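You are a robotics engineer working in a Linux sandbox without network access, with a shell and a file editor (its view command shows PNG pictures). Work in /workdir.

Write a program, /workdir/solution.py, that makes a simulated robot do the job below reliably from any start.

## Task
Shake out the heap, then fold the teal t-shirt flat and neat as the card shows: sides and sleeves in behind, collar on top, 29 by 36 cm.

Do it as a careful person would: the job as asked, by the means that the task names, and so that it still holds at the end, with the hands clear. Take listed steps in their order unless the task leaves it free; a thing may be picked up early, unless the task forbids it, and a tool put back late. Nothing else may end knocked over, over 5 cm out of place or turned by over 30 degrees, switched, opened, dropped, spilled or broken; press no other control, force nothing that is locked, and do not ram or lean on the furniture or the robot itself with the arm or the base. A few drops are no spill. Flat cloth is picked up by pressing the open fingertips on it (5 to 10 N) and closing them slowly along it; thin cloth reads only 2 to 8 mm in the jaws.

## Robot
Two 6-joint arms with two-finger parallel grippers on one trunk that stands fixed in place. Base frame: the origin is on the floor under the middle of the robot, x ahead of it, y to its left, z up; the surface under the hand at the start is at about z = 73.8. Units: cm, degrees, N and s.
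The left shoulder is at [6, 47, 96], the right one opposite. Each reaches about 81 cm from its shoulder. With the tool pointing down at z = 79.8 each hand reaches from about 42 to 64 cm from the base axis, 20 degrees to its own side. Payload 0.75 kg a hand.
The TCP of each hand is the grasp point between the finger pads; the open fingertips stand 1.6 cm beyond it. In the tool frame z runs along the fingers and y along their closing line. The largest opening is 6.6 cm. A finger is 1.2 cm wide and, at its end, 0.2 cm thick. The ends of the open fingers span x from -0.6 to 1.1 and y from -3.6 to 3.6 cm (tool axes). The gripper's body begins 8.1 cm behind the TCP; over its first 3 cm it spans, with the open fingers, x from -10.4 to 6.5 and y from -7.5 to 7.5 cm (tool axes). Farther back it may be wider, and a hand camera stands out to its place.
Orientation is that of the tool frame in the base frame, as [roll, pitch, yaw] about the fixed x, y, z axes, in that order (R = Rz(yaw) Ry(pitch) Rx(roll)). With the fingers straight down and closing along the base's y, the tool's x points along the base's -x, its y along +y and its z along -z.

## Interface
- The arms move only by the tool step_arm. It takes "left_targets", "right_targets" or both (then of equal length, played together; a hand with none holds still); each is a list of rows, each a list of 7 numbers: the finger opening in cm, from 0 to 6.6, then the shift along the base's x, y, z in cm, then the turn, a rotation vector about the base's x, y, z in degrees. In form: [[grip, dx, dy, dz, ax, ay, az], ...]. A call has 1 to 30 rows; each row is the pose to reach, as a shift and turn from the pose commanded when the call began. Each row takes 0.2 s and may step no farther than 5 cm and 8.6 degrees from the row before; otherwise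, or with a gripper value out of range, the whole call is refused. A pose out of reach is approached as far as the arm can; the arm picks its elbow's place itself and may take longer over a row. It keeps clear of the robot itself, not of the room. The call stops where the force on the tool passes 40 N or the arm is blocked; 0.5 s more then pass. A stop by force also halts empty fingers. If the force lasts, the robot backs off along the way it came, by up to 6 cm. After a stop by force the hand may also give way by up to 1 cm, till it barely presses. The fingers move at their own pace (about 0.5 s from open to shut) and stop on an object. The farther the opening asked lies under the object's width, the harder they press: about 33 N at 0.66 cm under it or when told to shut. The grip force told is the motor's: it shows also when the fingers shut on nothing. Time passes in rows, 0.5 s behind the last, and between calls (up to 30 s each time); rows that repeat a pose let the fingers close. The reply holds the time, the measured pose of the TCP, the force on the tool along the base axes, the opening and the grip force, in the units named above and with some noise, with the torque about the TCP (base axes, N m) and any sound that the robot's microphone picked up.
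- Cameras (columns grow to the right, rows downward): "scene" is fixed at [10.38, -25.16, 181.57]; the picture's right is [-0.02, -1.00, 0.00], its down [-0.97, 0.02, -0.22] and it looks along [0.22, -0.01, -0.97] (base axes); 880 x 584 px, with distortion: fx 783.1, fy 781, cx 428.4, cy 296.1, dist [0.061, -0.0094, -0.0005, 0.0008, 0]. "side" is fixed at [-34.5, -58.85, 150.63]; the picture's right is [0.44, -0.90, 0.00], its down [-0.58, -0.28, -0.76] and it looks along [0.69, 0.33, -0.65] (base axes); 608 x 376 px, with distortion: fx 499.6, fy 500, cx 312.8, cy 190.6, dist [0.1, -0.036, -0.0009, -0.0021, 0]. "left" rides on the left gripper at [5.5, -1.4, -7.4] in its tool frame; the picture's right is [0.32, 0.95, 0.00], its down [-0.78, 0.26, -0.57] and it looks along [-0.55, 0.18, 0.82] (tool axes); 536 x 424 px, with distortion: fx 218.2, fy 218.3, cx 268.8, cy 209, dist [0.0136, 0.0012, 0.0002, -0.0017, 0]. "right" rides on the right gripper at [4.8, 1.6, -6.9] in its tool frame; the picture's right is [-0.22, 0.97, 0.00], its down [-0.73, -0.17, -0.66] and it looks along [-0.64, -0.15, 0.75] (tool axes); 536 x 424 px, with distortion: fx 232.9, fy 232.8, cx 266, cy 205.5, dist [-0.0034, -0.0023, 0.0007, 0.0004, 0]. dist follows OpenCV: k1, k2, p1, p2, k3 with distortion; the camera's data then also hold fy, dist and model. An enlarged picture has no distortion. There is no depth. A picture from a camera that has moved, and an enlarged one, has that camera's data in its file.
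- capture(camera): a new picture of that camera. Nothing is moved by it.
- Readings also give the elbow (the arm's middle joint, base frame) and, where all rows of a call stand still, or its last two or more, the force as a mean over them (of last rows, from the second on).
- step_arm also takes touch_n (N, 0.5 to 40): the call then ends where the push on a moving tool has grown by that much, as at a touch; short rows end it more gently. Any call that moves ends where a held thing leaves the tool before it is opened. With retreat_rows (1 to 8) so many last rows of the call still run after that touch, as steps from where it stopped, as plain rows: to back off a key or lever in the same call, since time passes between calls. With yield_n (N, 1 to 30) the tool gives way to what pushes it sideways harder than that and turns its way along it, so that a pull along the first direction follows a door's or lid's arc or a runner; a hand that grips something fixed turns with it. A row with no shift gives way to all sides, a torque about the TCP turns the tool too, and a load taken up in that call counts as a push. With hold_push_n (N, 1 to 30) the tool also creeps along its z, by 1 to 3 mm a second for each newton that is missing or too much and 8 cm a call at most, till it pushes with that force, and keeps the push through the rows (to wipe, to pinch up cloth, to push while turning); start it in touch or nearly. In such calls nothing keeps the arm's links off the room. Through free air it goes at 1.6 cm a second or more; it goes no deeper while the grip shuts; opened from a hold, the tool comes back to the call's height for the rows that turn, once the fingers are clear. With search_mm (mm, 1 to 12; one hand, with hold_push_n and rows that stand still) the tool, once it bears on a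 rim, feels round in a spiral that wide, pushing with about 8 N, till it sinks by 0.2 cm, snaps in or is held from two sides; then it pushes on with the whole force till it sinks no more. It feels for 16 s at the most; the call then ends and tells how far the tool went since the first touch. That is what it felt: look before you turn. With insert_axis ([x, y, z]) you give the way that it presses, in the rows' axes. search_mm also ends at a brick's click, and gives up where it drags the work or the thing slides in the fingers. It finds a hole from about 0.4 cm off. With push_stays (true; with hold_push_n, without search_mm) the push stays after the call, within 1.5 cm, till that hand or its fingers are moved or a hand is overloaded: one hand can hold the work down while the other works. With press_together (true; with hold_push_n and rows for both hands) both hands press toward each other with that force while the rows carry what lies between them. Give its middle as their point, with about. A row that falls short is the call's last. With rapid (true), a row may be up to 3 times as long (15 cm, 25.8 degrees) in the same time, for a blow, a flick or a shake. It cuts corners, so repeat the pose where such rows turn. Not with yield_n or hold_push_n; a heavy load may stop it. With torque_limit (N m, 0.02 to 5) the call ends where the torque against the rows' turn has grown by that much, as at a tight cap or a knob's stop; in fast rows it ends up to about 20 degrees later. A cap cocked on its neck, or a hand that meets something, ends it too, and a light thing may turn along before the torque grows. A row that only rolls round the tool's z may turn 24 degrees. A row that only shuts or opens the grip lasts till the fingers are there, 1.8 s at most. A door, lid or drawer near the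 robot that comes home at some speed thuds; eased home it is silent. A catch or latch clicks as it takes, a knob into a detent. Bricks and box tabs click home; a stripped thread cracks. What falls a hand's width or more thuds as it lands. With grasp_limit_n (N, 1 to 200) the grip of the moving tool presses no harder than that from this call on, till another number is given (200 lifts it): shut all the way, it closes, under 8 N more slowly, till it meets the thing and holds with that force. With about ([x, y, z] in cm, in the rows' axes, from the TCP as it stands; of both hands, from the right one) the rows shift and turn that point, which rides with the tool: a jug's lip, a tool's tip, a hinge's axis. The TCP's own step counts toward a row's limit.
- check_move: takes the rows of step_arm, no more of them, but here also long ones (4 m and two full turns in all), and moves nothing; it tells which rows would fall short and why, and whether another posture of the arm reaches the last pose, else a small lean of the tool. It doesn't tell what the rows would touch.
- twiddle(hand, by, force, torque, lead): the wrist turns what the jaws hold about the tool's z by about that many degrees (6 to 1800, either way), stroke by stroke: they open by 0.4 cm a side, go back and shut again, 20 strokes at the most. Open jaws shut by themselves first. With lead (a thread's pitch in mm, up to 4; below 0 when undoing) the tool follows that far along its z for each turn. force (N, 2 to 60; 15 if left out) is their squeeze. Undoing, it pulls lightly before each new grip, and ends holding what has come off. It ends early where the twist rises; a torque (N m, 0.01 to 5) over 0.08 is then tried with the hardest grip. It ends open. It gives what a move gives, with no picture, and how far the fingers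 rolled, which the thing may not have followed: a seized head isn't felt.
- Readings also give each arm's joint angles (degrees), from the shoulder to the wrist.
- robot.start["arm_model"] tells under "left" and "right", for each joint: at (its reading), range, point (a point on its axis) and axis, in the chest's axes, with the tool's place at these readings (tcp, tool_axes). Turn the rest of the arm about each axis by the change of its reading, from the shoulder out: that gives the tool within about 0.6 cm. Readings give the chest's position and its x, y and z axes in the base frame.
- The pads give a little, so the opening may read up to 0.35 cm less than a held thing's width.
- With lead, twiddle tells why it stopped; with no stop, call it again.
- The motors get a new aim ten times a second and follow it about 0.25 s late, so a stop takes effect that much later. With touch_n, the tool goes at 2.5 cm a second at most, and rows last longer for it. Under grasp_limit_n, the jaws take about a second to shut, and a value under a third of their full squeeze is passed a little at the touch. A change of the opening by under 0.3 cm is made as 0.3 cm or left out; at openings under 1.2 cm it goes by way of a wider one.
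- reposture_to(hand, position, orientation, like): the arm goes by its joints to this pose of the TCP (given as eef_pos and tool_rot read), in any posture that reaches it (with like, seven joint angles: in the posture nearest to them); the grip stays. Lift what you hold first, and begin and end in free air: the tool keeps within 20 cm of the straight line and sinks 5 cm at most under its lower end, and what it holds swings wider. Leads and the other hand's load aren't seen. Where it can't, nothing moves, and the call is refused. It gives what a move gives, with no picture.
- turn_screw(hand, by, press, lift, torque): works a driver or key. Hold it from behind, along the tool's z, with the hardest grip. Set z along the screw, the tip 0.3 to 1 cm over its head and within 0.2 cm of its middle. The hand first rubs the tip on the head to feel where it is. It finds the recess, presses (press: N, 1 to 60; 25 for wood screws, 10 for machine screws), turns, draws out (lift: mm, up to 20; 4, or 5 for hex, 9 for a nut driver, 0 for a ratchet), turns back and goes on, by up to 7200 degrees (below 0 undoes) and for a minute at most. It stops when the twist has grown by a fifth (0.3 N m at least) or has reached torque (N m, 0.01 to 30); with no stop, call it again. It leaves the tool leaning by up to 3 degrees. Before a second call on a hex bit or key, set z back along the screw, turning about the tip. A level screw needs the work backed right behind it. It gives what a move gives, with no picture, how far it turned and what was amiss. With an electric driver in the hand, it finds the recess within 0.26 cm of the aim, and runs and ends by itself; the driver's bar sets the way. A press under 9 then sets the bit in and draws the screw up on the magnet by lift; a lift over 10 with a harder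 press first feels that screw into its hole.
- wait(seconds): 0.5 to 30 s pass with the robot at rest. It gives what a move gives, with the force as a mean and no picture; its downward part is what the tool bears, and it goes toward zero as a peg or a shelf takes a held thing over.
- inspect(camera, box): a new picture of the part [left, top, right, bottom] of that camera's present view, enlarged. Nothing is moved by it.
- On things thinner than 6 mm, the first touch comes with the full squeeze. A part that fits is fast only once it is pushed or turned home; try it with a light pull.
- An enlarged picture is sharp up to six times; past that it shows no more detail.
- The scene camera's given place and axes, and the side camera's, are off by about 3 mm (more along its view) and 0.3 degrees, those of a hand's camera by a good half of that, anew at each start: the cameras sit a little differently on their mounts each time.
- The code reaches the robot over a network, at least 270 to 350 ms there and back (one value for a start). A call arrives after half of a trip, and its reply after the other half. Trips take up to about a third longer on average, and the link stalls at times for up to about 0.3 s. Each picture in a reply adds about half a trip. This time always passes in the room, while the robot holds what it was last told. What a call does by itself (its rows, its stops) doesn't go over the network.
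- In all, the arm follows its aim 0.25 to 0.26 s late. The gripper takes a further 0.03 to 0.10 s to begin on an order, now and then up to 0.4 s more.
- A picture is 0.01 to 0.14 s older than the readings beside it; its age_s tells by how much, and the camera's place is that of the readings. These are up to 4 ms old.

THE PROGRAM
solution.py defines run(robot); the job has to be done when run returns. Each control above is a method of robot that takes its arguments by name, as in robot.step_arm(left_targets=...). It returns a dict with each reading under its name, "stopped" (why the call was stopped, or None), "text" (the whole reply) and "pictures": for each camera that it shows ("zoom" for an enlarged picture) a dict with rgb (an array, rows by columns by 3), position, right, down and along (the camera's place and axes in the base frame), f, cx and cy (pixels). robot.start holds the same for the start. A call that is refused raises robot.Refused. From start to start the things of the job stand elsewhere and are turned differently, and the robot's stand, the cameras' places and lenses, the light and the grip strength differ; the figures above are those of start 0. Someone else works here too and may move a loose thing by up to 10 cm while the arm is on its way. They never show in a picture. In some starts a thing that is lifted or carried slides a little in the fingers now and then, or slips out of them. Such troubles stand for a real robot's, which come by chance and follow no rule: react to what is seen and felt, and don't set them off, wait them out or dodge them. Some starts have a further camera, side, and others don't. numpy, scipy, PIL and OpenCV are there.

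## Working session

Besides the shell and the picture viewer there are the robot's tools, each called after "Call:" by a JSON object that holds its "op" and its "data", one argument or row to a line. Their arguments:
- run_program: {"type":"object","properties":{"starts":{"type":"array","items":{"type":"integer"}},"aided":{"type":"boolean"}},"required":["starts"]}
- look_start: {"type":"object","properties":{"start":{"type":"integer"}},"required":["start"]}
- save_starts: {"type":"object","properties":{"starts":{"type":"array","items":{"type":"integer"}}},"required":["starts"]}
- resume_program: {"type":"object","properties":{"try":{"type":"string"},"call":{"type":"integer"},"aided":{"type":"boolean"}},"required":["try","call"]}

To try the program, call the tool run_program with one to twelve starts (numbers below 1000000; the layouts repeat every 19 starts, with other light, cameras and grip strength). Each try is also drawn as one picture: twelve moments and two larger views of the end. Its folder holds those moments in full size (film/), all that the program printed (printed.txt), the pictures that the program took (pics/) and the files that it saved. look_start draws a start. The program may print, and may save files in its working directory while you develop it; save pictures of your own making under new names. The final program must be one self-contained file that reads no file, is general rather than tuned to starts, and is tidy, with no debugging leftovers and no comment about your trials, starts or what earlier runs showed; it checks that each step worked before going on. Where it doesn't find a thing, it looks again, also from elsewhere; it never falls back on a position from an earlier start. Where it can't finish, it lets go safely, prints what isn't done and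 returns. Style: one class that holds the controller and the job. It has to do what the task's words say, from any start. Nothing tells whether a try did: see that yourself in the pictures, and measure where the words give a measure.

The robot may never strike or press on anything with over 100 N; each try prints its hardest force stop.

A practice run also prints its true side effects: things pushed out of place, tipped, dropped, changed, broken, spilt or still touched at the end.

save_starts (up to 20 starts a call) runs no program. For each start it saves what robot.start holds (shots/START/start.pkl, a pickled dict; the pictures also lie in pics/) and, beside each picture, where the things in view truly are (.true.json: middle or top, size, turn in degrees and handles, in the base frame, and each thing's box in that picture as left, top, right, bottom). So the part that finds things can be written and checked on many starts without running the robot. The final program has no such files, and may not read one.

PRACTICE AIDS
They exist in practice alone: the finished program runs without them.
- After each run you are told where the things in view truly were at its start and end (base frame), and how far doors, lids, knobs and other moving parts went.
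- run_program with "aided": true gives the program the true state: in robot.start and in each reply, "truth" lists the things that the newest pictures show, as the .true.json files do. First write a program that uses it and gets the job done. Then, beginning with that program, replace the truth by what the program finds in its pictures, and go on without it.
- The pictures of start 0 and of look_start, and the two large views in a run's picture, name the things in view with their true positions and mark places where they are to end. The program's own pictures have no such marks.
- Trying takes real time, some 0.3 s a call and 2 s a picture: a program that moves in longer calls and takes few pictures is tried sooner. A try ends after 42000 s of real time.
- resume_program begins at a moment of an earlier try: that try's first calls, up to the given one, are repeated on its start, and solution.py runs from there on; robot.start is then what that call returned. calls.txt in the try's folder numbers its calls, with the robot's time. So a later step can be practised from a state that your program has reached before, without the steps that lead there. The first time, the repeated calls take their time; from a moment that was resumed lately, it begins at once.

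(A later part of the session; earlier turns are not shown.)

```bash
cd /workdir; cat src/c_vision.py
```

```text
    # ---------------------------------------------------------------- seeing

    def picture(self, name, box=None):
        """A new picture, or an enlarged part of it, with how much like the shirt each of its pixels is."""
        reply = self.call("inspect", camera=name, box=box) if box else self.call("capture", camera=name)
        camera = dict(reply["pictures"]["zoom" if box else name], name=name)
        for key in ("position", "right", "down", "along"):
            camera[key] = np.asarray(camera[key], float)
        red, blue = tints(camera["rgb"])
        if name not in self.grey:
            pixels, inside = project(camera, self.above(GRID[120:320:4, 200:360:4], 0))
            self.grey[name] = [float(np.percentile(sample(tint, pixels[inside]), 60)) for tint in (red, blue)]
        camera["red"], camera["blue"] = red - self.grey[name][0], blue - self.grey[name][1]
        threshold = np.interp(camera["rgb"][..., 1], [170, 230], [0.24, 0.13])
        camera["teal"] = np.clip(-1.9 - 2.4 * camera["red"] / threshold, 0, 1) * (abs(camera["blue"]) < 0.25) * (red < -0.05)
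        return camera

    def view(self, camera, points, skew=None):
        """Pixels of points in a picture, and whether it shows them unhidden by the robot."""
        name = camera["name"]
        if name in HANDS:
            tcp, turn = self.measured_pose(name)
            skew = self.camera_skew[name] if skew is None else skew
            points = tcp + (points - tcp) @ Rotation.from_rotvec(skew, degrees=True).as_matrix()
        pixels, seen = project(camera, points)
        rays = points - camera["position"]
        rays /= norm(rays)[..., None]
        if name in HANDS:
            eye, rays = turn.inv().apply(camera["position"] - tcp), rays @ turn.as_matrix()
            gap = self.reading[name + "_gripper_width"] / 2
            for plane, end in ((2.2, -2.5), (1.2, 2.1), (-0.9, 2.1), (-2.2, -2.5)):
                hit = eye + rays * (plane - eye[0]) / np.minimum(rays[..., :1], -1e-3)
                aside, ahead = abs(hit[..., 1]) - gap, hit[..., 2]
                seen &= ~((ahead < end) & (aside > -0.4) & (aside < 2 - 0.6 * ahead)) & (ahead > -7)
        else:
            for hand in HANDS:
                tcp, turn = self.measured_pose(hand)
                elbow, wrist = np.array(self.reading[hand + "_elbow"]), tcp - HAND_LENGTH * turn.apply(UP)
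                links = [(self.shoulder[hand], elbow, 7), (elbow, wrist, 5.5), (wrist, tcp, 5),
                         (tcp + turn.apply([-5, 0, -10]), tcp + turn.apply([1, 0, -10]), 8.5)]
                for start, end, radius in links:
                    for ball in np.linspace(start, end, 2 + int(norm(end - start) / 6)) - camera["position"]:
                        seen &= ball @ ball - (rays @ ball) ** 2 > radius ** 2
        return pixels, seen

    def align(self, camera, shirt, known):
        """Finds by how much a hand's camera is turned, from the outline that the scene camera knows."""
        near = known & (cv2.dilate(shirt.astype(np.uint8), disc(10)) > 0) & (self.on_table > 1)
        points, wanted = self.above(GRID[::4, ::4][near[::4, ::4]], 0.8), shirt[::4, ::4][near[::4, ::4]]
        skew = self.camera_skew[camera["name"]]
        for blur in (12, 4, 1.5):
            teal = cv2.GaussianBlur(camera["teal"], (0, 0), blur)
            seen = self.view(camera, points, skew)[1]

            def misfit(trial):
                return np.append(sample(teal, self.view(camera, points[seen], trial)[0]) - wanted[seen], 0.3 * trial)

            skew = optimize.least_squares(lambda trial: misfit(trial - 100), skew + 100, diff_step=1e-3, max_nfev=12).x - 100
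        self.camera_skew[camera["name"]] = skew

    def survey(self, names=("scene", *HANDS), height=0.6):
        """Maps the shirt with the scene camera, and with the hands' cameras where that one sees nothing."""
        points = self.above(GRID, height)
        shirt, known, pale = np.zeros((3, *MAP_SHAPE), bool)
        self.colours, steepest = np.zeros((*MAP_SHAPE, 3), np.uint8), np.zeros(MAP_SHAPE)
        for name in names:
            camera = self.picture(name)
            if name in HANDS and shirt.sum() > 600 * MAP_SCALE ** 2:
                self.align(camera, shirt, steepest > 1)
            pixels, seen = self.view(camera, points, None if "scene" in names else np.zeros(3))
            rays = camera["position"] - points
            steep = seen * (rays[..., 2] / norm(rays) + (name == "scene")) * (GRID[..., 0] > PLATE_FRONT + 3)
            better = steep > np.maximum(steepest, 0.45)
            shirt[better] = sample(camera["teal"], pixels[better]) > 0.5
            self.colours[better] = cv2.remap(camera["rgb"], pixels.astype(np.float32), None, cv2.INTER_LINEAR)[better]
            green = self.colours[shirt & better, 1]
            pale[better] = self.colours[better, 0] > (1.1 * np.median(green) if len(green) else 255)
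            steepest[better], known = steep[better], known | better
        whole = cv2.morphologyEx((shirt & (self.off_card > -1)).astype(np.uint8), cv2.MORPH_CLOSE, disc(1.0))
        hidden = ~known & (cv2.dilate(whole, disc(6)) > 0)
        self.shirt, self.known = largest(ndimage.binary_fill_holes(largest(whole) | hidden) & known), known
        self.lettering = self.shirt & pale

    def look_closely(self, hand, xy):
        """Maps the shirt round xy with an empty hand's own camera."""
        azimuth = self.azimuth(hand, xy)
        self.move({hand: (at_height(self.aim[hand], max(self.aim[hand][2], self.table + 12)), None, OPEN), "step": 4},
                  {hand: (self.above(xy - 13 * along(azimuth), 15), azimuth)}, {"rows": 2})
        self.survey([hand])

    def offset_seen(self, hand, xy):
        """How far off its mapped place the outline round xy lies, as the hand above it sees it."""
        camera = self.picture(hand)
        near = xy + np.mgrid[-8:8.1:0.4, -8:8.1:0.4].reshape(2, -1).T
        pixels, seen = self.view(camera, self.above(near, 0.5), np.zeros(3))
        seen &= (lookup(self.known, near) > 0.9) & (lookup(self.on_table, near) > 0)
        weights = np.exp(-norm(near[seen] - xy) ** 2 / 32)
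        shifts = np.mgrid[-4:4.1:0.2, -4:4.1:0.2].reshape(2, -1).T
        misfit = abs(lookup(self.shirt, near[seen] - shifts[:, None]) - sample(camera["teal"], pixels[seen])) @ weights
        self.offsets.append(shifts[np.argmin(misfit + 2.5 * norm(shifts) ** 2)])
        return self.offsets[-1]

    def corner(self, cost, scale=3):
        """The place on the outline that is the sharpest, at that scale, for its cost."""
        bare = self.known & ~self.shirt
        rim = self.shirt & ndimage.binary_dilation(bare)
        if not rim.any():
            raise Setback("the shirt's outline was not found")
        filled = 1 - cv2.GaussianBlur(bare.astype(np.float32), (0, 0), scale * MAP_SCALE)[rim]
        return GRID[rim][np.argmin(filled + cost(GRID[rim]))]

    def inside(self, tip, depth=2.8):
        """Where to pinch the shirt at a place on its outline."""
        return tip + depth * unit(GRID[self.shirt & (norm(GRID - tip) < 5)].mean(0) - tip)

    def rim_spot(self, hand, xy, depth=2.8):
        """Where a hand can pinch the corner near xy."""
        tip = self.corner(lambda places: 0.04 * norm(places - xy) + shortfall(lookup(self.access[hand], places), 0, 0.05))
        return self.inside(tip, depth)

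    def find_tip(self, hand):
        """The shirt's nearest point that is seen."""
        points = GRID[self.shirt & (self.access[hand] > 0)]
        return points[np.argmin(points[:, 0])] if len(points) else None

    def is_hem(self, left, right):
        """Whether the shirt lies as a flat oblong behind these two corners. Its edge may sag between them."""
        width = norm(left - right)
        local = np.mgrid[-9:14, -30:31].reshape(2, -1).T
        ahead, within = local[:, 0], width / 2 - abs(local[:, 1])
        places = (left + right) / 2 + local @ frame(heading(left - right) - 90)
        inner, outer = places[np.minimum(ahead, within) > 2.5], places[(np.minimum(ahead + 0.15 * within, within) < -2.5) & (ahead < 10)]
        return (-9.5 < width - HEM_WIDTH < 2.5 and lookup(self.shirt, outer).mean() < 0.04
                and lookup(self.shirt, inner).mean() > max(lookup(self.known, inner).mean() - 0.015, 0.85))

    def shows_print(self):
        return self.lettering.sum() > 25 * MAP_SCALE ** 2

    def find_print(self, way):
        """The middle of the print's top edge and the direction from collar to hem, which is roughly way."""
        points = GRID[self.lettering & largest(cv2.dilate(self.lettering.astype(np.uint8), disc(1.0)))]
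        if len(points) < 30 * MAP_SCALE ** 2:
            return None

        def crispness(trial):
            profile = np.histogram((points - points.mean(0)) @ along(trial), np.arange(-12, 12, 0.02))[0]
            return np.sum(ndimage.gaussian_filter1d(profile.astype(float), 12, order=1) ** 2)

        way = max(way + np.arange(-30, 30, 0.5), key=crispness)
        down, across = frame(way) @ points.T
        top = np.percentile(down, 3)
        ends = np.percentile(across[down < top + 4], [1, 99])
        return [top, ends.mean()] @ frame(way), way

    def find_collar(self, origin, way):
        """The middle of the collar and whether it lies smooth, from the two dark arcs that border its band above the print."""
        light = cv2.GaussianBlur(np.log(self.colours[..., 1] + np.float32(4)), (0, 0), 0.8)
        trials = np.mgrid[-10.8:-8.7:0.2, -8:8.1:1, -12:13:4, 0.78:1.01:0.07].reshape(4, -1, 1, 1)
        arcs = (np.array([[-2.6], [-1.8], [-0.9], [0], [0.8]]) + COLLAR_DEPTH) * np.exp(1j * np.radians(np.arange(-66, 67, 3)))
        arcs = (arcs.real - COLLAR_DEPTH + 1j * trials[3] * arcs.imag) * np.exp(1j * np.radians(trials[2]))
        arcs = (arcs + trials[0]) * np.exp(1j * np.radians(way + trials[1]))
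        places = origin + np.stack([arcs.real, arcs.imag], -1)
        darkness = np.clip(np.diff(lookup(light, places), 2, axis=1)[:, ::2], -0.1, 0.1)
        best = darkness.mean((1, 2)).argmax()
        return places[best, 1, [0, -1]].mean(0), np.sort(darkness[best].mean(0).reshape(5, -1).mean(1))[:2].mean() > 0.016

    def reach_of_cloth(self, start, way):
        """How far the shirt goes on from start in the direction way."""
        steps = np.arange(0, 60, 0.1)
        return float(steps[np.argmax(lookup(self.shirt, start + steps[:, None] * along(way)) < 0.5)])

    def relief(self):
        """Places on the folded shirt and how far each stands up over its usual level, from its weave as two cameras see it."""
        def enlarged(name):
            camera = self.picture(name)
            pixels = self.view(camera, self.above(GRID[self.shirt], 2))[0]
            box = np.clip([pixels.min(0) - 12, pixels.max(0) + 12], 0, camera["rgb"].shape[1::-1])
            camera = self.picture(name, [int(limit) for limit in box.flat])
            return camera | {"cloth": ndimage.binary_fill_holes(camera["teal"] > 0.5).astype(np.uint8)}

        centre = GRID[self.shirt].mean(0)
        grid = centre + np.moveaxis(np.mgrid[-21:21:0.1, -23:23:0.1], 0, -1)
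        fixed, facing, levels = enlarged("scene"), self.azimuth("left", centre), np.arange(-0.5, 7, 0.1)
        cloth = ndimage.binary_erosion((lookup(self.shirt, grid) > 0.5) & project(fixed, self.above(grid, 6))[1], iterations=6)
        for back, height, tilt in ((26, 44, 17), (16, 40, 8), (22, 34, 18)):
            self.move({"left": (self.above(centre - back * along(facing), height), attitude(facing, tilt))}, {"rows": 2})
            camera = turned_to_match(enlarged("left"), fixed, self.above(grid, 2.5), cloth)
            likeness = np.array([cv2.GaussianBlur(weave(fixed, self.above(grid, level)) * weave(camera, self.above(grid, level)), (0, 0), 6)
                                 for level in levels])
            heights = levels[likeness.argmax(0)]
            sure = cloth & (likeness.max(0) > 0.3) & (ndimage.morphological_gradient(heights, 3) < 0.35)
            labels = ndimage.label(sure)[0]
            sure &= np.bincount(labels.flat)[labels] > 700
            if sure.sum() > 0.6 * cloth.sum():
                return grid[sure], heights[sure] - np.median(heights[sure])
        return None

    def find_edge(self, cameras, start, ways):
        """Finds an edge that passes near start, as (x, y, way), with the bluish table top to its right."""
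        offsets, lengths = np.arange(-18, 18, 0.5), np.arange(3, 60, 1.0)
        right = along(ways - 90)[:, None, None]
        line = start + offsets[:, None, None] * right + lengths[:, None] * along(ways)[:, None, None]
        for camera in cameras:
            cool = cv2.GaussianBlur(camera["blue"] - camera["red"] / 2, (0, 0), 1)
            cloth = cv2.dilate(camera["teal"], np.ones((7, 7)))
            (inner, seen), (outer, also) = (self.view(camera, self.above(line + aside * right, 0)) for aside in (1, -1))
            seen &= also & (sample(cloth, inner) + sample(cloth, outer) < 0.2) & (sample(cool, inner) > -0.06)
            score = (np.clip(sample(cool, inner) - sample(cool, outer), -0.05, 0.05) * seen).sum(2) / 0.05
            score = ndimage.uniform_filter1d(score, 3, axis=1)
            if score.max() > 8:
                turn, shift = np.unravel_index(score.argmax(), score.shape)
                return np.append(start + offsets[shift] * along(ways[turn] - 90), ways[turn])
        raise Setback("an edge of the table was not found")

    def find_card(self, cameras):
        """Finds the card as (far end of its foot, heading of its foot), in scene pictures with the arm in several places."""
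        cream = np.max([card_likeness(camera) for camera in cameras], 0)
        back, rise = (a.ravel() for a in np.meshgrid(np.arange(-3.5, CARD_WIDTH, 2.0), np.arange(-0.17, 1, 0.08)))
        sign = np.where((back > 0) & (rise > 0), 1, -1)

        def score(trials):
            foot, way = trials[:, None, :2], trials[:, None, 2]
            xy = foot - back[:, None] * along(way) + (rise * CARD_DEPTH)[:, None] * along(way - 90)
            pixels, seen = project(cameras[0], self.above(xy, rise * CARD_HEIGHT))
            return (sample(cream, pixels) * sign * seen).sum(1)

        best = np.array([48.0, -40.0, 45.0])
        for steps, reach in (((2.5, 2.5, 5), 9), ((0.6, 0.6, 1.2), 5)):
            trials = best + (np.indices([2 * reach + 1] * 3).reshape(3, -1).T - reach) * steps
            scores = score(trials)
            best = trials[scores.argmax()]
        if scores.max() < 15:
            raise Setback("the card was not found")
        return best

    def map_table(self):
        """Maps how far each place is inside the table's edge, off the card, and within each hand's access."""
        self.on_table = np.min([(GRID - edge[:2]) @ along(edge[2] - 90) for edge in self.edges], 0)
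        foot, axes = self.card[:2], np.array([-along(self.card[2]), along(self.card[2] - 90)])
        outside = abs((GRID - foot) @ axes.T - [CARD_WIDTH / 2, 7]) - [CARD_WIDTH / 2, 7]
        self.off_card = norm(np.maximum(outside, 0)) + np.minimum(outside.max(-1), 0)

        def off_board(xy, height):
            local, slope = at_height((xy - foot) @ axes.T, height), np.array([0, CARD_DEPTH, CARD_HEIGHT])
            nearest = np.clip(local @ slope / (slope @ slope), 0, 1)[..., None] * slope
            nearest[..., 0] = np.clip(local[..., 0], 0, CARD_WIDTH)
            return norm(local - nearest)

        self.access = {}
        for hand in HANDS:
            offset = GRID - self.shoulder[hand][:2]
            out = np.maximum(norm(offset), 1)
            tilt = np.radians(np.clip((out - 52) * 2.1, 0, 42))
            margins = [TABLE_REACH - out, out - 28, self.on_table - 2, GRID[..., 0] - np.maximum(26, 6 + 0.37 * abs(offset[..., 1]))]
            for up_hand, up_arm, radius in ((0, 0, 4), (12, 0, 9), (21, 0, 5), (21, 7, 3)):
                xy = GRID - offset * ((up_hand * np.sin(tilt) + up_arm) / out)[..., None]
                margins.append(off_board(xy, up_hand * np.cos(tilt) + 0.45 * up_arm) - radius)
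            self.access[hand] = np.min(margins, 0)

    def find_room(self):
        """Finds the table's edges and the card. Each time it is called, the hands look from another place."""
        shift = next(self.viewpoints)
        place, turn, grip = self.lookout("left")
        self.move(self.withdraw()[0], {"left": (place - [abs(shift), shift, 0], turn, grip),
                                       "right": (self.above([12 + shift, -18], 40), 80.0), "step": 10})
        cameras = [self.picture("scene"), self.picture("left")]
        left = self.find_edge(cameras, np.array([PLATE_FRONT, 0]), np.arange(25, 66, 1.0))
        far = self.find_edge(cameras, left[:2] + TABLE_WIDTH * along(left[2]), left[2:] - 90)
        self.edges = left, far, left + [*TABLE_WIDTH * along(left[2] - 90), 180]
        self.move(self.withdraw()[1])
        self.card = self.find_card([cameras[0], self.picture("scene")])
        self.in_view = project(cameras[0], self.above(GRID, 2))[1]
        self.map_table()

    def best_place(self, usual, cost):
        """The place and direction near the usual (x, y, way) that suit a lay best. The cost is given a
        function that turns (ahead, left) offsets into places, for all candidates at once."""
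        changes = np.mgrid[-12:13, -14:15, -20:21:2].reshape(3, -1).T
        centre, way = usual[:2] + changes[:, :2] * 1.0, usual[2] + changes[:, 2] * 1.0
        costs = cost(lambda ahead, left: centre + ahead * along(way) + left * along(way + 90))
        best = np.argmin(costs + changes ** 2 @ [0.03, 0.03, 0.01])
        return centre[best], way[best]
```

```bash
cd /workdir; cat src/d_unfold.py; cat dev/s_full.py
```

```text
    # ---------------------------------------------------------------- shaking out

    def find_shirt(self, height=0.6):
        for _ in range(3):
            self.survey(height=height)
            if self.shirt.sum() > 100 * MAP_SCALE ** 2:
                return
        raise Setback("the shirt was not found")

    def take_heap(self):
        """Takes the shirt by its thickest part, and tells with which hand. If it has slipped from one hand, the other keeps it."""
        if not any(self.grip.values()) and self.holds("left") != self.holds("right"):
            return max(HANDS, key=self.holds)
        self.put_down()
        self.find_shirt()
        depth = ndimage.distance_transform_edt(self.shirt) / MAP_SCALE
        worth = {hand: np.minimum(depth, 2 * self.access[hand]) for hand in HANDS}
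        hand = max(HANDS, key=lambda hand: worth[hand].max() - SIDE[hand])
        xy = GRID[np.unravel_index(worth[hand].argmax(), MAP_SHAPE)]
        self.seat({hand: self.fingertips_at(hand, xy, self.azimuth(hand, xy))}, {hand: 5.0}, 5.0)
        self.shut({hand: -0.3 * UP}, 6)
        self.check_hold([hand])
        return hand

    def dangle(self, hand):
        """Shakes the shirt from one hand, high up, and tells how far down it hangs."""
        other = OTHER[hand]
        free = GRID[(self.on_table > 6.5) & (self.access[other] > 4) & (GRID[..., 0] > 34)
                    & (norm(GRID - self.shoulder[other][:2]) < TABLE_REACH - 8.5)]
        xy = free[norm(free - self.shoulder[hand][:2]).argmin()]
        top = self.above(xy, 86)
        while not len(self.tilts(hand, top)):
            top = top - UP
        facing, toward = self.azimuth(hand, xy), self.azimuth(other, xy)
        watch = self.above(self.shoulder[other][:2] + 27 * along(toward), 38), attitude(toward, 55), OPEN
        self.move({hand: (at_height(self.aim[hand], max(self.aim[hand][2], self.table + 14)),), "step": 5})
        self.check_hold([hand])
        self.move({other: (self.aim[other] + UP, None, OPEN), "rows": 2},
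                  {other: (at_height(self.aim[other], self.table + 45),)}, {other: watch, "step": 10},
                  {hand: (self.above(xy, 45), facing)}, {hand: (top,), "step": 10},
                  *[{hand: (top - dip * UP,), "step": 13} for dip in (12, 0, 12, 0)], {"rows": 3})
        self.check_hold([hand])
        camera = self.picture(other)
        aside, drop = np.meshgrid(np.arange(-20, 20, 0.5), np.arange(20, 100, 0.5))
        pixels, seen = project(camera, at_height(xy + aside[..., None] * along(toward + 90), top[2] - drop))
        cloth = largest(seen & (sample(camera["teal"], pixels) > 0.5))
        if not cloth.any():
            raise Setback("no shirt hangs from the hand")
        return float(drop[cloth].max())

    def take_lowest(self, hand, length):
        """Trails the dangling shirt's lowest tip onto the table and pinches it with the other hand."""
        other, start = OTHER[hand], self.aim[hand][:2]
        height = min(length + 3, self.aim[hand][2] - self.table)
        self.move({hand: (self.above(start, height),)},
                  {hand: (self.above(start + [29, 0], max(min(length, height) - 28, 10)),), other: self.lookout(other), "step": 6})
        self.check_hold([hand])
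        self.survey(["scene"])
        tip = self.find_tip(other)
        if tip is None or not self.known[norm(GRID - tip) < 3].all():
            self.look_closely(other, start + [3, 3 * SIDE[other]])
            tip = self.find_tip(other)
        if tip is None or norm(tip - self.aim[hand][:2]) < 16:
            raise Setback("the shirt's tip was not found")
        self.pinch({other: (self.inside(tip), 0.0)})

    def hold_far_ends(self, hand):
        """Passes the shirt from hand to hand by its lowest tip, till the hands hold two far ends of it.
        Tells a span at which it is not yet taut."""
        for _ in range(4):
            length = self.dangle(hand)
            self.take_lowest(hand, length)
            hand = OTHER[hand]
            if length > SHIRT_LENGTH + 2:
                break
        return 0.84 * (min(length, 78) - 2)

    def hang_out(self, span, height):
        """Lifts the shirt between both hands, draws it taut from that span on and shakes it. Tells the taut span."""
        self.note_hold()
        self.move({hand: (at_height(self.aim[hand], max(self.aim[hand][2], self.table + 18)),) for hand in HANDS} | {"step": 4.5})
        self.check_hold()
        centre = np.array([54.0, -4.0])
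        self.move(self.pair(centre, 0, min(0.93 * span, 52), height - 8), self.pair(centre, 0, span, height, step=4))
        while span < 78 and self.tension() < 3.5:
            self.check_hold()
            span *= 1.085
            self.move(self.pair(centre, 0, span, height, step=4))
        self.move(*[self.pair(centre, 0, span, height + rise, step=11) for rise in (4, -6, 4, -6, 2)])
        self.check_hold()
        return span

    def spread(self, span, length):
        """Lays the shirt down from two held points, flat at its lower end, and maps it. The left hand lets go
        only if its camera is needed. Tells the direction of the lay, the taut span and where the held points are."""
        def cost(place):
            return (sum(shortfall(lookup(self.access[hand], place(0, SIDE[hand] * 23)), 3) for hand in HANDS)
                    + sum(shortfall(lookup(self.off_card, place(ahead, -25)), 5, 0.6) for ahead in (8, 16, 24)))

        edge, way = self.best_place((35, -6, 0), cost)
        span = self.hang_out(span, length + 6)
        ends = {}
        for hand, share in (("left", 0.5), ("right", -0.44)):
            free = GRID[self.access[hand] > 5]
            ends[hand] = free[norm(free - edge - [37, share * span] @ frame(way)).argmin()]
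        self.move(*self.drape(edge - 6 * along(way), way, span, length, length - 33),
                  *({hand: (self.above(ends[hand] + ahead * along(way), height),) for hand in HANDS} | {"step": 3}
                    for ahead, height in ((2, 9), (0, 2.8))))
        self.check_hold()
        self.survey(["scene"])
        if lookup(self.known, edge + np.mgrid[-4:18, -20:28].reshape(2, -1).T @ frame(way)).mean() < 0.98:
            self.let_go(1.0, ["left"])
            self.survey(["scene", "left"])
        return way, span, ends

    def free_tip(self, way, ends, beside=None):
        """The sharpest tip that lies clear of the held points; beside names a hand that it has to be near."""
        def cost(places):
            ahead = places @ along(way) - min(end @ along(way) for end in ends.values())
            return 0.003 * ahead + shortfall(-ahead, 9, 0.02) + (shortfall(-norm(places - ends[beside]), -35, 0.02) if beside else 0)

        return self.corner(cost, 5)

    def free_sleeve(self, hand, span, ends):
        """For a hand that holds the collar: trails the shirt down to its last bit, which drags a sleeve out from under it."""
        if not self.holds("left"):
            self.take({"left": self.rim_spot("left", ends["left"], 1.5)})
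        way, _, ends = self.spread(0.92 * span, COLLAR_HANG)
        return self.free_tip(way, ends, hand)

    def hold_hem(self, span, length=SLEEVES_TO_HEM):
        """Spreads the held shirt and moves one hand to a free tip, again and again, till it hangs from both sleeves.
        Then takes both corners of the hem."""
        kept = None
        for _ in range(8):
            way, span, ends = self.spread(span, length)
            low = min(end @ along(way) for end in ends.values()) - 9
            left, right = (self.corner(lambda places: 0.025 * places @ along(way + aside) + shortfall(-places @ along(way), -low, 0.02))
                           for aside in (-40, 40))
            if self.is_hem(left, right) and (left + right) / 2 @ along(way) < low:
                self.let_go(1.0)
                return self.take({"left": self.inside(left), "right": self.inside(right)})
            tip = self.free_tip(way, ends)
            hand, other = sorted(HANDS, key=lambda hand: norm(ends[hand] - tip))
            tangled = tip @ along(way) > low + 4.5
            # While one hand keeps the collar, the hem's two corners would take turns for ever as the tip beside the other.
            if other == kept and -2 < span - SHIRT_LENGTH < 11:
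                hand, tip, tangled = other, self.free_sleeve(other, span, ends), True
            spots, length = {hand: self.rim_spot(hand, tip)}, SLEEVES_TO_HEM
            if not tangled and not self.holds(other):
                spots[other] = self.rim_spot(other, ends[other], 1.5)
            self.let_go(1.0, HANDS if tangled else [hand])
            self.take(spots)
            span, kept = (self.hold_far_ends(hand), None) if tangled else (0.8 * SLEEVE_SPAN, other)
        raise Setback("the hem's corners did not come free")

    def change_hands(self):
        """Turns the shirt round: puts the held points down where both hands reach them, and takes each with the other hand."""
        centre, way, span = self.note_hold()
        self.move({hand: (at_height(self.aim[hand], max(self.aim[hand][2], self.table + 18)),) for hand in HANDS} | {"step": 4.5},
                  *(self.pair(np.array(xy), way, span, height, step=step) for *xy, way, span, height, step in (
                      (52, -6, 10, 42, 60, 8), (45, -19, 65, 40, 62, 8), (44, -22, 78, 38, 42, 8), (43, -22, 82, 36, 21, 6),
                      (42, -6, 90, 29, 7, 4), (41.5, -1, 92, 26, 2.8, 2))))
        self.check_hold()
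        spots = {OTHER[hand]: self.aim[hand][:2] for hand in HANDS}
        self.let_go(0.5)
        self.find_shirt()
        self.take({hand: self.rim_spot(hand, xy + [0, 2], 1.2) for hand, xy in spots.items()})

    def find_fold_line(self, way):
        """If the shirt lies open and front up: where each hand takes it for the fold across, as (xy, facing)."""
        found = self.find_print(way)
        if not found or abs(found[1] - way) > 12:
            return None
        origin, way = found
        middle = origin + (PRINT_TO_CREASE + np.mean(self.offsets, 0) @ along(way)) * along(way)
        sides = {hand: self.reach_of_cloth(middle, way + 90 * SIDE[hand]) for hand in HANDS}
        if not -4.5 < sum(sides.values()) - HEM_WIDTH < 8 or abs(sides["left"] - sides["right"]) > 6:
            return None
        spots = {}
        for hand, side in SIDE.items():
            # A shoulder that lies far from the print shows that this side was dragged less than the middle.
            lag = 0.22 * np.clip(self.reach_of_cloth(origin + 17 * side * along(way + 90), way + 180) - 13, -4, 4)
            spots[hand] = middle + [-0.5 * side - lag, side * (min(sides[hand], 25) - 1.5)] @ frame(way), way - 90 * side
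        return spots

    def lay_open(self):
        """Lays the shirt down from its hem till it lies open, front up and collar near. Tells where to take it next."""
        def cost(place):
            return (sum(shortfall(lookup(self.access[hand], place(35, SIDE[hand] * 22)), 3.5, 2)
                        + shortfall(lookup(self.access[hand], place(47, SIDE[hand] * 23)), -3, 0.5) for hand in HANDS)
                    + shortfall(lookup(self.on_table, place(26, 24)), 3) + shortfall(lookup(self.on_table, place(4, 16)), 0, 0.3)
                    + sum(shortfall(lookup(self.off_card, place(*spot)), 3) for spot in ((8, -23), (16, -30), (24, -30)))
                    + sum(shortfall(place(-2, aside)[..., 0], 23, 3) for aside in (-10, 10)))

        collar, way = self.best_place((26, -10, 8), cost)
        chest = collar + np.mgrid[18:28, -6:7].reshape(2, -1).T @ frame(way)
        for _ in range(4):
            span = self.hang_out(HEM_WIDTH - 7.5, SHIRT_LENGTH + 3)
            if span > HEM_WIDTH + 10:
                self.hold_hem(0.9 * span)
                continue
            self.move(*self.drape(collar - 3.5 * along(way), way, span, SHIRT_LENGTH, 27.5), *self.sweep(collar, way, (49, 22, span, 4)))
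            self.check_hold()
            self.survey(["scene"])
            if self.shows_print() or lookup(self.known, chest).mean() < 0.9:
                self.move(*self.sweep(collar, way, (50, 13, span - 2, 4)))
                self.let_go()
                self.find_shirt()
                spots, front_up = self.find_fold_line(way), self.shows_print()
                if spots:
                    return spots
                tips = {hand: self.corner(lambda places: 0.03 * places @ along(way - 55 * SIDE[hand])) for hand in HANDS}
                self.take({hand: self.rim_spot(hand, tips[hand]) for hand in HANDS})
                self.hold_hem(self.note_hold()[2], SLEEVES_TO_HEM + 4)
                if front_up:
                    continue
            else:
                self.move(self.pair(collar + 22 * along(way), way, span, 58))
            self.change_hands()
        raise Setback("the shirt did not come to lie open")
s.find_room()
while True:
    try:
        s.hold_hem(s.hold_far_ends(s.take_heap())); s.scoop(s.fold_across(s.lay_open())); f = s.faults(s.fold_sides(), s.flatten())
        print("END", f, round(s.truth["top_z"] - s.table, 1), round(s.reading["clock"]))
        break
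    except Setback as e:
        import traceback
        print("SET", round(s.reading["clock"]), str(e)[:70], [f.name for f in traceback.extract_tb(e.__traceback__) if f.name not in ("f", "move", "play", "check_hold")][1:])
        s.survey(["scene"])
        if s.reading["clock"] > 260:
            s.put_down()
            break
```

```bash
cd /workdir; cat src/devwrap.py; cat build.py; cat st.sh lg.sh; cat dev/ed.py; ls runs | tail -30
```

```text
import time as _time, pickle as _pickle


_LOG = open("log.txt", "w", buffering=1)
_print = print


def print(*a):
    _print(*a, file=_LOG)
    if not str(a[0]).startswith(("#", ">", "<", "STATE", "  ")):
        _print(*a)


def to_px(xy):
    return tuple(int(round(v)) for v in ((MAP_CORNER - np.asarray(xy)[:2]) * MAP_SCALE)[::-1])


class Dev(ShirtFolder):
    KEEP = ("table", "touches", "offsets", "grey", "camera_skew", "edges", "card", "twist")

    def __init__(s, robot):
        s.n, s.t0, s.truth, s.robot, s.im = 0, _time.time(), None, robot, None
        s.note(robot.start)
        if "left_eef_pos" not in robot.start:
            robot.start.update(robot.wait(seconds=0.5)); s.n += 1
        super().__init__(robot)

    def restore(s, st):
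        s.n += st.pop("n")
        s.__dict__.update(st); s.card = np.array(s.card); s.edges = np.array(s.edges); s.camera_skew = {h: np.array(v) for h, v in s.camera_skew.items()}
        s.map_table(); s.in_view = np.ones(MAP_SHAPE)
        for h in HANDS:
            w = s.reading[h + "_gripper_width"]; s.grip[h] = 0 if w < 1.3 else min(OPEN, w)

    def state(s):
        plain = lambda v: {k: plain(x) for k, x in v.items()} if isinstance(v, dict) else None if v is None else np.round(v, 3).tolist()
        print("STATE", {"n": s.n, **{k: plain(getattr(s, k)) for k in s.KEEP}})

    def note(s, r):
        for t in r.get("truth") or []:
            if "shirt" in t["name"]:
                s.truth = t

    def call(s, name, **k):
        t = _time.time()
        assert t - s.t0 < 8300, "out of real time"
        r = super().call(name, **k)
        s.n += 1
        s.note(r)
        msg = "#%d %s %.0f/%.0f" % (s.n, k.get("camera", name), _time.time() - t, _time.time() - s.t0)
        if "left_eef_pos" in r:
            msg += " t=%.1f" % r["clock"]
            for h in HANDS:
                if h + "_targets" in k:
                    f = lambda v: " ".join("%.1f" % x for x in v)
                    msg += " | %s [%s] e[%s] F[%s] w%.2f g%.0f" % (h[0], f(r[h + "_eef_pos"]), f(r[h + "_eef_pos"] - s.aim[h] - k[h + "_targets"][-1][1:4]), f(r[h + "_force"]), r[h + "_gripper_width"], r[h + "_grip_force"])
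        if name in ("capture", "inspect"):
            key = k["camera"] if name == "capture" else "zoom"
            _pickle.dump(({k: v for k, v in s.reading.items() if k not in ("pictures", "text")}, s.truth, {k: getattr(s, k) for k in s.KEEP},
                          {**r["pictures"][key], "rgb": cv2.imencode(".jpg", r["pictures"][key]["rgb"][..., ::-1], [1, 96, cv2.IMWRITE_JPEG_SAMPLING_FACTOR, cv2.IMWRITE_JPEG_SAMPLING_FACTOR_444])[1]}),
                         open("cap_%03d_%s.pkl" % (s.n, key), "wb"))
        extra = [l for l in r["text"].split("\n") if not l.startswith(("left_", "right_", "chest", "clock", "taken", "stops so far", "left joints", "right joints"))]
        print(msg, *(["!!"] + extra if any(extra) else []))
        return r

    def survey(s, *a, **k):
        super().survey(*a, **k)
        s.im = s.colours[..., ::-1].copy(); s.imname = "dbg_%03d.jpg" % s.n
        for m, c in ((s.shirt, (0, 255, 255)), (s.on_table > 0, (0, 0, 255)), (s.off_card < 0, (0, 0, 255))):
            cv2.drawContours(s.im, cv2.findContours(m.astype(np.uint8), cv2.RETR_LIST, cv2.CHAIN_APPROX_NONE)[0], -1, c, 1)
        if s.truth:
            print("   TRUTH", s.truth["own_corners"], "neck", s.truth["neck"], "open", s.truth["lies_open"], "top", s.truth["top_z"])
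            for name, p in zip("HhSsN", s.truth["own_corners"] + [s.truth["neck"]]):
                cv2.circle(s.im, to_px(p), 2, (255, 0, 255), -1); cv2.putText(s.im, name, to_px(p), 0, 0.5, (255, 0, 255), 1)
        cv2.imwrite(s.imname, s.im)
        s.state()

    def mark(s, pts, colour=(0, 0, 255), closed=None):
        if s.im is None:
            return
        if closed is None:
            for p in pts:
                cv2.circle(s.im, to_px(p), 5, colour, 1)
        else:
            cv2.polylines(s.im, [np.array([to_px(p) for p in pts])], closed, colour, 1)
        cv2.imwrite(s.imname, s.im)

    def corner(s, *a):
        out = super().corner(*a); s.mark([out], (255, 255, 255)); print("< corner", out.round(1).tolist())
        return out

    def seat(s, poses, *a, **k):
        s.mark([p + FINGERTIP * R.apply(UP) for p, R in poses.values()])
        return super().seat(poses, *a, **k)

    def shut(s, shifts, rows, **k):
        if k: print("  LEFT"); s.picture("left"); s.picture("right")
        super().shut(shifts, rows, **k)
        if k: s.picture("left"); s.picture("right"); print("  GRIP", BALANCE, [v.round(1).tolist() for v in shifts.values()], [s.reading[h + "_gripper_width"] for h in HANDS])

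    def lay_sides(s, edge, way, span, plan):
        print("> lay_sides", plan.round(1))
        if plan is FRONTS:
            s.move(*s.sweep(edge, way, (-9, 55, span, 7), flare=FLARE), {"rows": 2})
            s.picture("left"); t = s.truth; L, R = (np.array(s.reading[h + "_eef_pos"]) for h in HANDS)
            loc = lambda p: [*np.round(frame(way) @ (np.array(p) - R)[:2], 1).tolist(), round(p[2] - R[2], 1)]
            if t: print("  X hang %.1f" % span, "L", *loc(L), "| hems", *loc(t["own_corners"][0]), ",", *loc(t["own_corners"][1]), "| sleeve", *loc(t["own_corners"][3]))
            s.picture("right")
        super().lay_sides(edge, way, span, plan)
        if "side" in s.robot.start["pictures"]:
            print("  SNAP")
            pts = s.above(edge + np.array([[-8, 21], [-8, -21], [33, 21], [33, -21]]) @ frame(way), 2)
            for name in ("scene", "side"):
                cam = {k: np.asarray(v) if isinstance(v, list) else v for k, v in s.robot.start["pictures"][name].items()}
                px = project(cam, pts)[0]; H, W = cam["rgb"].shape[:2]
                with contextlib.suppress(s.robot.Refused):
                    s.call("inspect", camera=name, box=[int(v) for v in np.clip([*px.min(0), *px.max(0)], 0, [W, H, W, H])])


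def _trace(name):
    def f(s, *a, **k):
        short = lambda v: np.round(v, 2).tolist() if isinstance(v, (np.ndarray, float)) and np.size(v) < 9 else [short(x) for x in v] if isinstance(v, (tuple, list)) else {k: short(x) for k, x in v.items()} if isinstance(v, dict) and len(v) < 9 else v if isinstance(v, (str, int, bool, np.bool_, type(None))) else "."
        if name not in QUIET:
            print(">", name, *short(a))
        out = getattr(ShirtFolder, name)(s, *a, **k)
        if out is not None:
            print("<", name, short(out))
        return out
    setattr(Dev, name, f)


QUIET = ("tension", "best_place", "offset_seen", "reach_of_cloth", "note_hold", "find_print", "is_hem", "find_tip")
for _n in [n for n in vars(ShirtFolder) if n not in vars(Dev) and not n.startswith("_") and n not in "shows_print posture rows_needed measured_pose adopt_pose azimuth facing reaches tilts track move play above lookout withdraw pair fingertips_at shut holds check_hold span picture view align find_edge find_card map_table find_shirt let_go sweep drape look_at_front lay_sides_ rim_spot inside take reach_of_cloth".split()]:
    _trace(_n)


def run(robot):
    s = Dev(robot)
    if RESUME:
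        s.restore(RESUME)
    try:
        exec(SCRIPT, {**globals(), "s": s})
    except Exception as e:
        import traceback
        print("  ", traceback.format_exc())
        print("EXC", repr(e)[:200], [f.name for f in traceback.extract_tb(e.__traceback__) if f.name != "f"][2:])
"""build.py final | build.py dev [SCRIPT [RUN CALL]]"""
import sys, glob, re, os
core=''.join(open(f).read() for f in sorted(glob.glob('/workdir/src/?_*.py')))
open('/workdir/dev/core.py','w').write(core)
if sys.argv[1]=='dev':
    script=sys.argv[2] if len(sys.argv)>2 else 's.work()'
    if os.path.exists(script): script=open(script).read()
    st=None
    if len(sys.argv)>3:
        L=[eval(l[6:]) for l in open('/workdir/runs/%s/log.txt'%sys.argv[3]) if l.startswith('STATE')]
        n=int(sys.argv[4]); st=([l for l in L if l['n']<=n] or L[:1])[-1]; st['n']=n
    core+=open('/workdir/src/devwrap.py').read()+'\n\nRESUME = %r\nSCRIPT = %r\n'%(st,script)
if sys.argv[1]!='core': open('/workdir/solution.py','w').write(core)
#!/bin/bash
# stage summary
for r in $(ls -d runs/$1_* | sort -t t -k3 -n); do echo -n "${r##*start}: "; awk '/^#/{split($1,a,"#"); n=a[2]} /^> (take_heap|spread|change_hands|lay_open|fold_across|scoop|fold_sides|look_closely|hang_out)/{printf "%s@%s ", substr($2,1,6), n} /^< (dangle|hang_out|is_hem)/{printf "[%s] ", $3} /^SET/{printf "SET "} /^END/{printf "END "}' $r/log.txt; echo; done
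#!/bin/bash
grep -v -e STATE -e '^  File' -e '^    ' runs/$1/log.txt | cut -c1-${2:-200}
A,B,C,D,F,Z,W=('/workdir/src/'+n for n in ('a_head.py','b_motion.py','c_vision.py','d_unfold.py','e_fold.py','z_tail.py','devwrap.py'))
def sub(p,a,b,n=1):
    s=open(p).read(); assert a in s,(p,a); open(p,'w').write(s.replace(a,b) if n==0 else s.replace(a,b,n))
def cut(p,start,end,new):
    s=open(p).read(); a=s.index(start); b=s.index(end,a+1) if end else len(s); open(p,'w').write(s[:a]+new+s[b:])
061_start71
061_start72
061_start73
061_start74
061_start75
062_start70
063_start70
064_start76
064_start77
064_start78
064_start79
064_start80
064_start81
064_start82
064_start83
064_start84
064_start85
064_start86
064_start87
065_start76
065_start77
065_start78
065_start79
065_start80
065_start81
065_start82
065_start83
065_start85
065_start87
065_start88
```

```bash
cd /workdir; cat dev/lays.py; cat dev/replay.py; cat dev/parcel.py; python3 dev/lays.py 065 6
```

```text
"""lays.py RUNNO [cols]: rectified pictures after each lay"""
import sys,pickle,glob,re; sys.path.insert(0,'/workdir/dev')
from core import *
def cap(f):
    rd,truth,st,cam=pickle.load(open(f,'rb')); cam['rgb']=cv2.imdecode(cam['rgb'],1)
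    for k in ("position","right","down","along"): cam[k]=np.asarray(cam[k],float)
    return rd,st,cam
out=[]; C=int(sys.argv[2]) if len(sys.argv)>2 else 4
for P in sorted(glob.glob('/workdir/runs/%s*/'%sys.argv[1]),key=lambda p:int(p.split('start')[-1][:-1])):
    tag=None
    for l in open(P+'log.txt'):
        if l.startswith(('> lay ','> measure')): tag=l[2:22].strip()
        if l.startswith('> lay_sides'): tag='lay'
        m=re.match(r'#(\d+) scene [^!]*$',l)
        if m and tag:
            rd,st,cam=cap(P+'cap_%03d_scene.pkl'%int(m[1]))
            if not tag.startswith('meas'): a,b=np.array(rd['left_eef_pos'][:2]),np.array(rd['right_eef_pos'][:2])
            g=(a+b)/2+np.moveaxis(np.mgrid[33:-10:-.125,22:-25:-.125],0,-1)@frame(heading(a-b)-90)
            v=cv2.remap(cam['rgb'],project(cam,at_height(g,st['table']+2))[0].astype(np.float32),None,cv2.INTER_CUBIC)
            for c,t in(((0,0,0),3),((0,255,255),1)): cv2.putText(v,'s'+P.split('start')[-1][:-1]+' #'+m[1]+' '+tag,(3,16),0,.55,c,t)
            out.append(v); tag=None
while len(out)%C: out.append(out[0]*0)
cv2.imwrite('/workdir/view/a.png',np.vstack([np.hstack(out[i:i+C]) for i in range(0,len(out),C)]))
import sys,pickle,glob,re,os; sys.path.insert(0,'/workdir/dev')
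from core import *
def cap(f):
    rd,truth,st,cam=pickle.load(open(f,'rb')); cam['rgb']=cv2.imdecode(cam['rgb'],1)[...,::-1].copy(); return rd,truth,st,cam
class Replay(ShirtFolder):
    """the folder as it was at the capture with number n of run folder P; captures are replayed, moves ignored"""
    def __init__(s,P,n):
        s.caps=[f for f in sorted(glob.glob(P+'cap_*.pkl')) if int(f.split('cap_')[1].split('_')[0])>=n]
        rd,s.truth,st,_=cap(s.caps[0]); super().__init__(type('R',(),{'start':rd})); s.__dict__.update(st); s.map_table()
    def move(s,*a,**k): pass
    def call(s,control,camera,box=None):
        key='zoom' if box else camera
        i=[f.endswith(key+'.pkl') for f in s.caps].index(True); s.reading,s.truth,_,cam=cap(s.caps[i]); s.caps=s.caps[i+1:]
        return {'pictures':{key:cam}}
def runs(args): return [p for r in args for p in sorted(glob.glob('/workdir/runs/%s*/'%r if '_' not in r else '/workdir/runs/%s/'%r),key=lambda p:int(p.split('start')[-1][:-1]))]
"""parcel.py RUNNO...: rectified parcels with 29x36 box"""
import sys,pickle,glob,re; sys.path.insert(0,'/workdir/dev')
from core import *
def cap(f):
    rd,truth,st,cam=pickle.load(open(f,'rb')); cam['rgb']=cv2.imdecode(cam['rgb'],1)
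    for k in ("position","right","down","along"): cam[k]=np.asarray(cam[k],float)
    return st,cam,truth
def top(f,o,w,h,b):
    st,cam,tr=cap(f); g=o+np.moveaxis(np.mgrid[-24:21:.125,-b:b:.125],0,-1)@frame(w)
    return cv2.remap(cam['rgb'],project(cam,at_height(g,st['table']+h))[0].astype(np.float32),None,cv2.INTER_CUBIC)
out=[]
for P in [p for r in sys.argv[1:] for p in sorted(glob.glob('/workdir/runs/%s*/'%r),key=lambda p:int(p.split('start')[-1][:-1]))]:
    F={}; stage=None
    for l in open(P+'log.txt'):
        m=re.match(r'#(\d+) scene [^!]*$',l)
        if m: n=int(m[1])
        if l.startswith('> ') and l.split()[1] in('scoop','faults','fold_across','lay_open','fold_sides','take_heap'): stage=l.split()[1]
        if l.startswith('< find_print'): F[stage]=(P+'cap_%03d_scene.pkl'%n,*eval(l[13:]))
        if l.startswith('END') and 'scoop' in F:
            a,b=top(*F['scoop'],.8,30),top(*F['faults'],2.3,21); cv2.rectangle(b,(52,32),(284,320),(0,0,255),1)
            v=np.hstack([a,b]); cv2.putText(v,P.split('/')[-2]+' '+l.strip()[:44],(3,16),0,.55,(0,0,0),3); cv2.putText(v,P.split('/')[-2]+' '+l.strip()[:44],(3,16),0,.55,(0,255,255),1); out.append(v)
while len(out)%2: out.append(out[0]*0)
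cv2.imwrite('/workdir/view/a.png',np.vstack([np.hstack(out[i:i+2]) for i in range(0,len(out),2)]))
```

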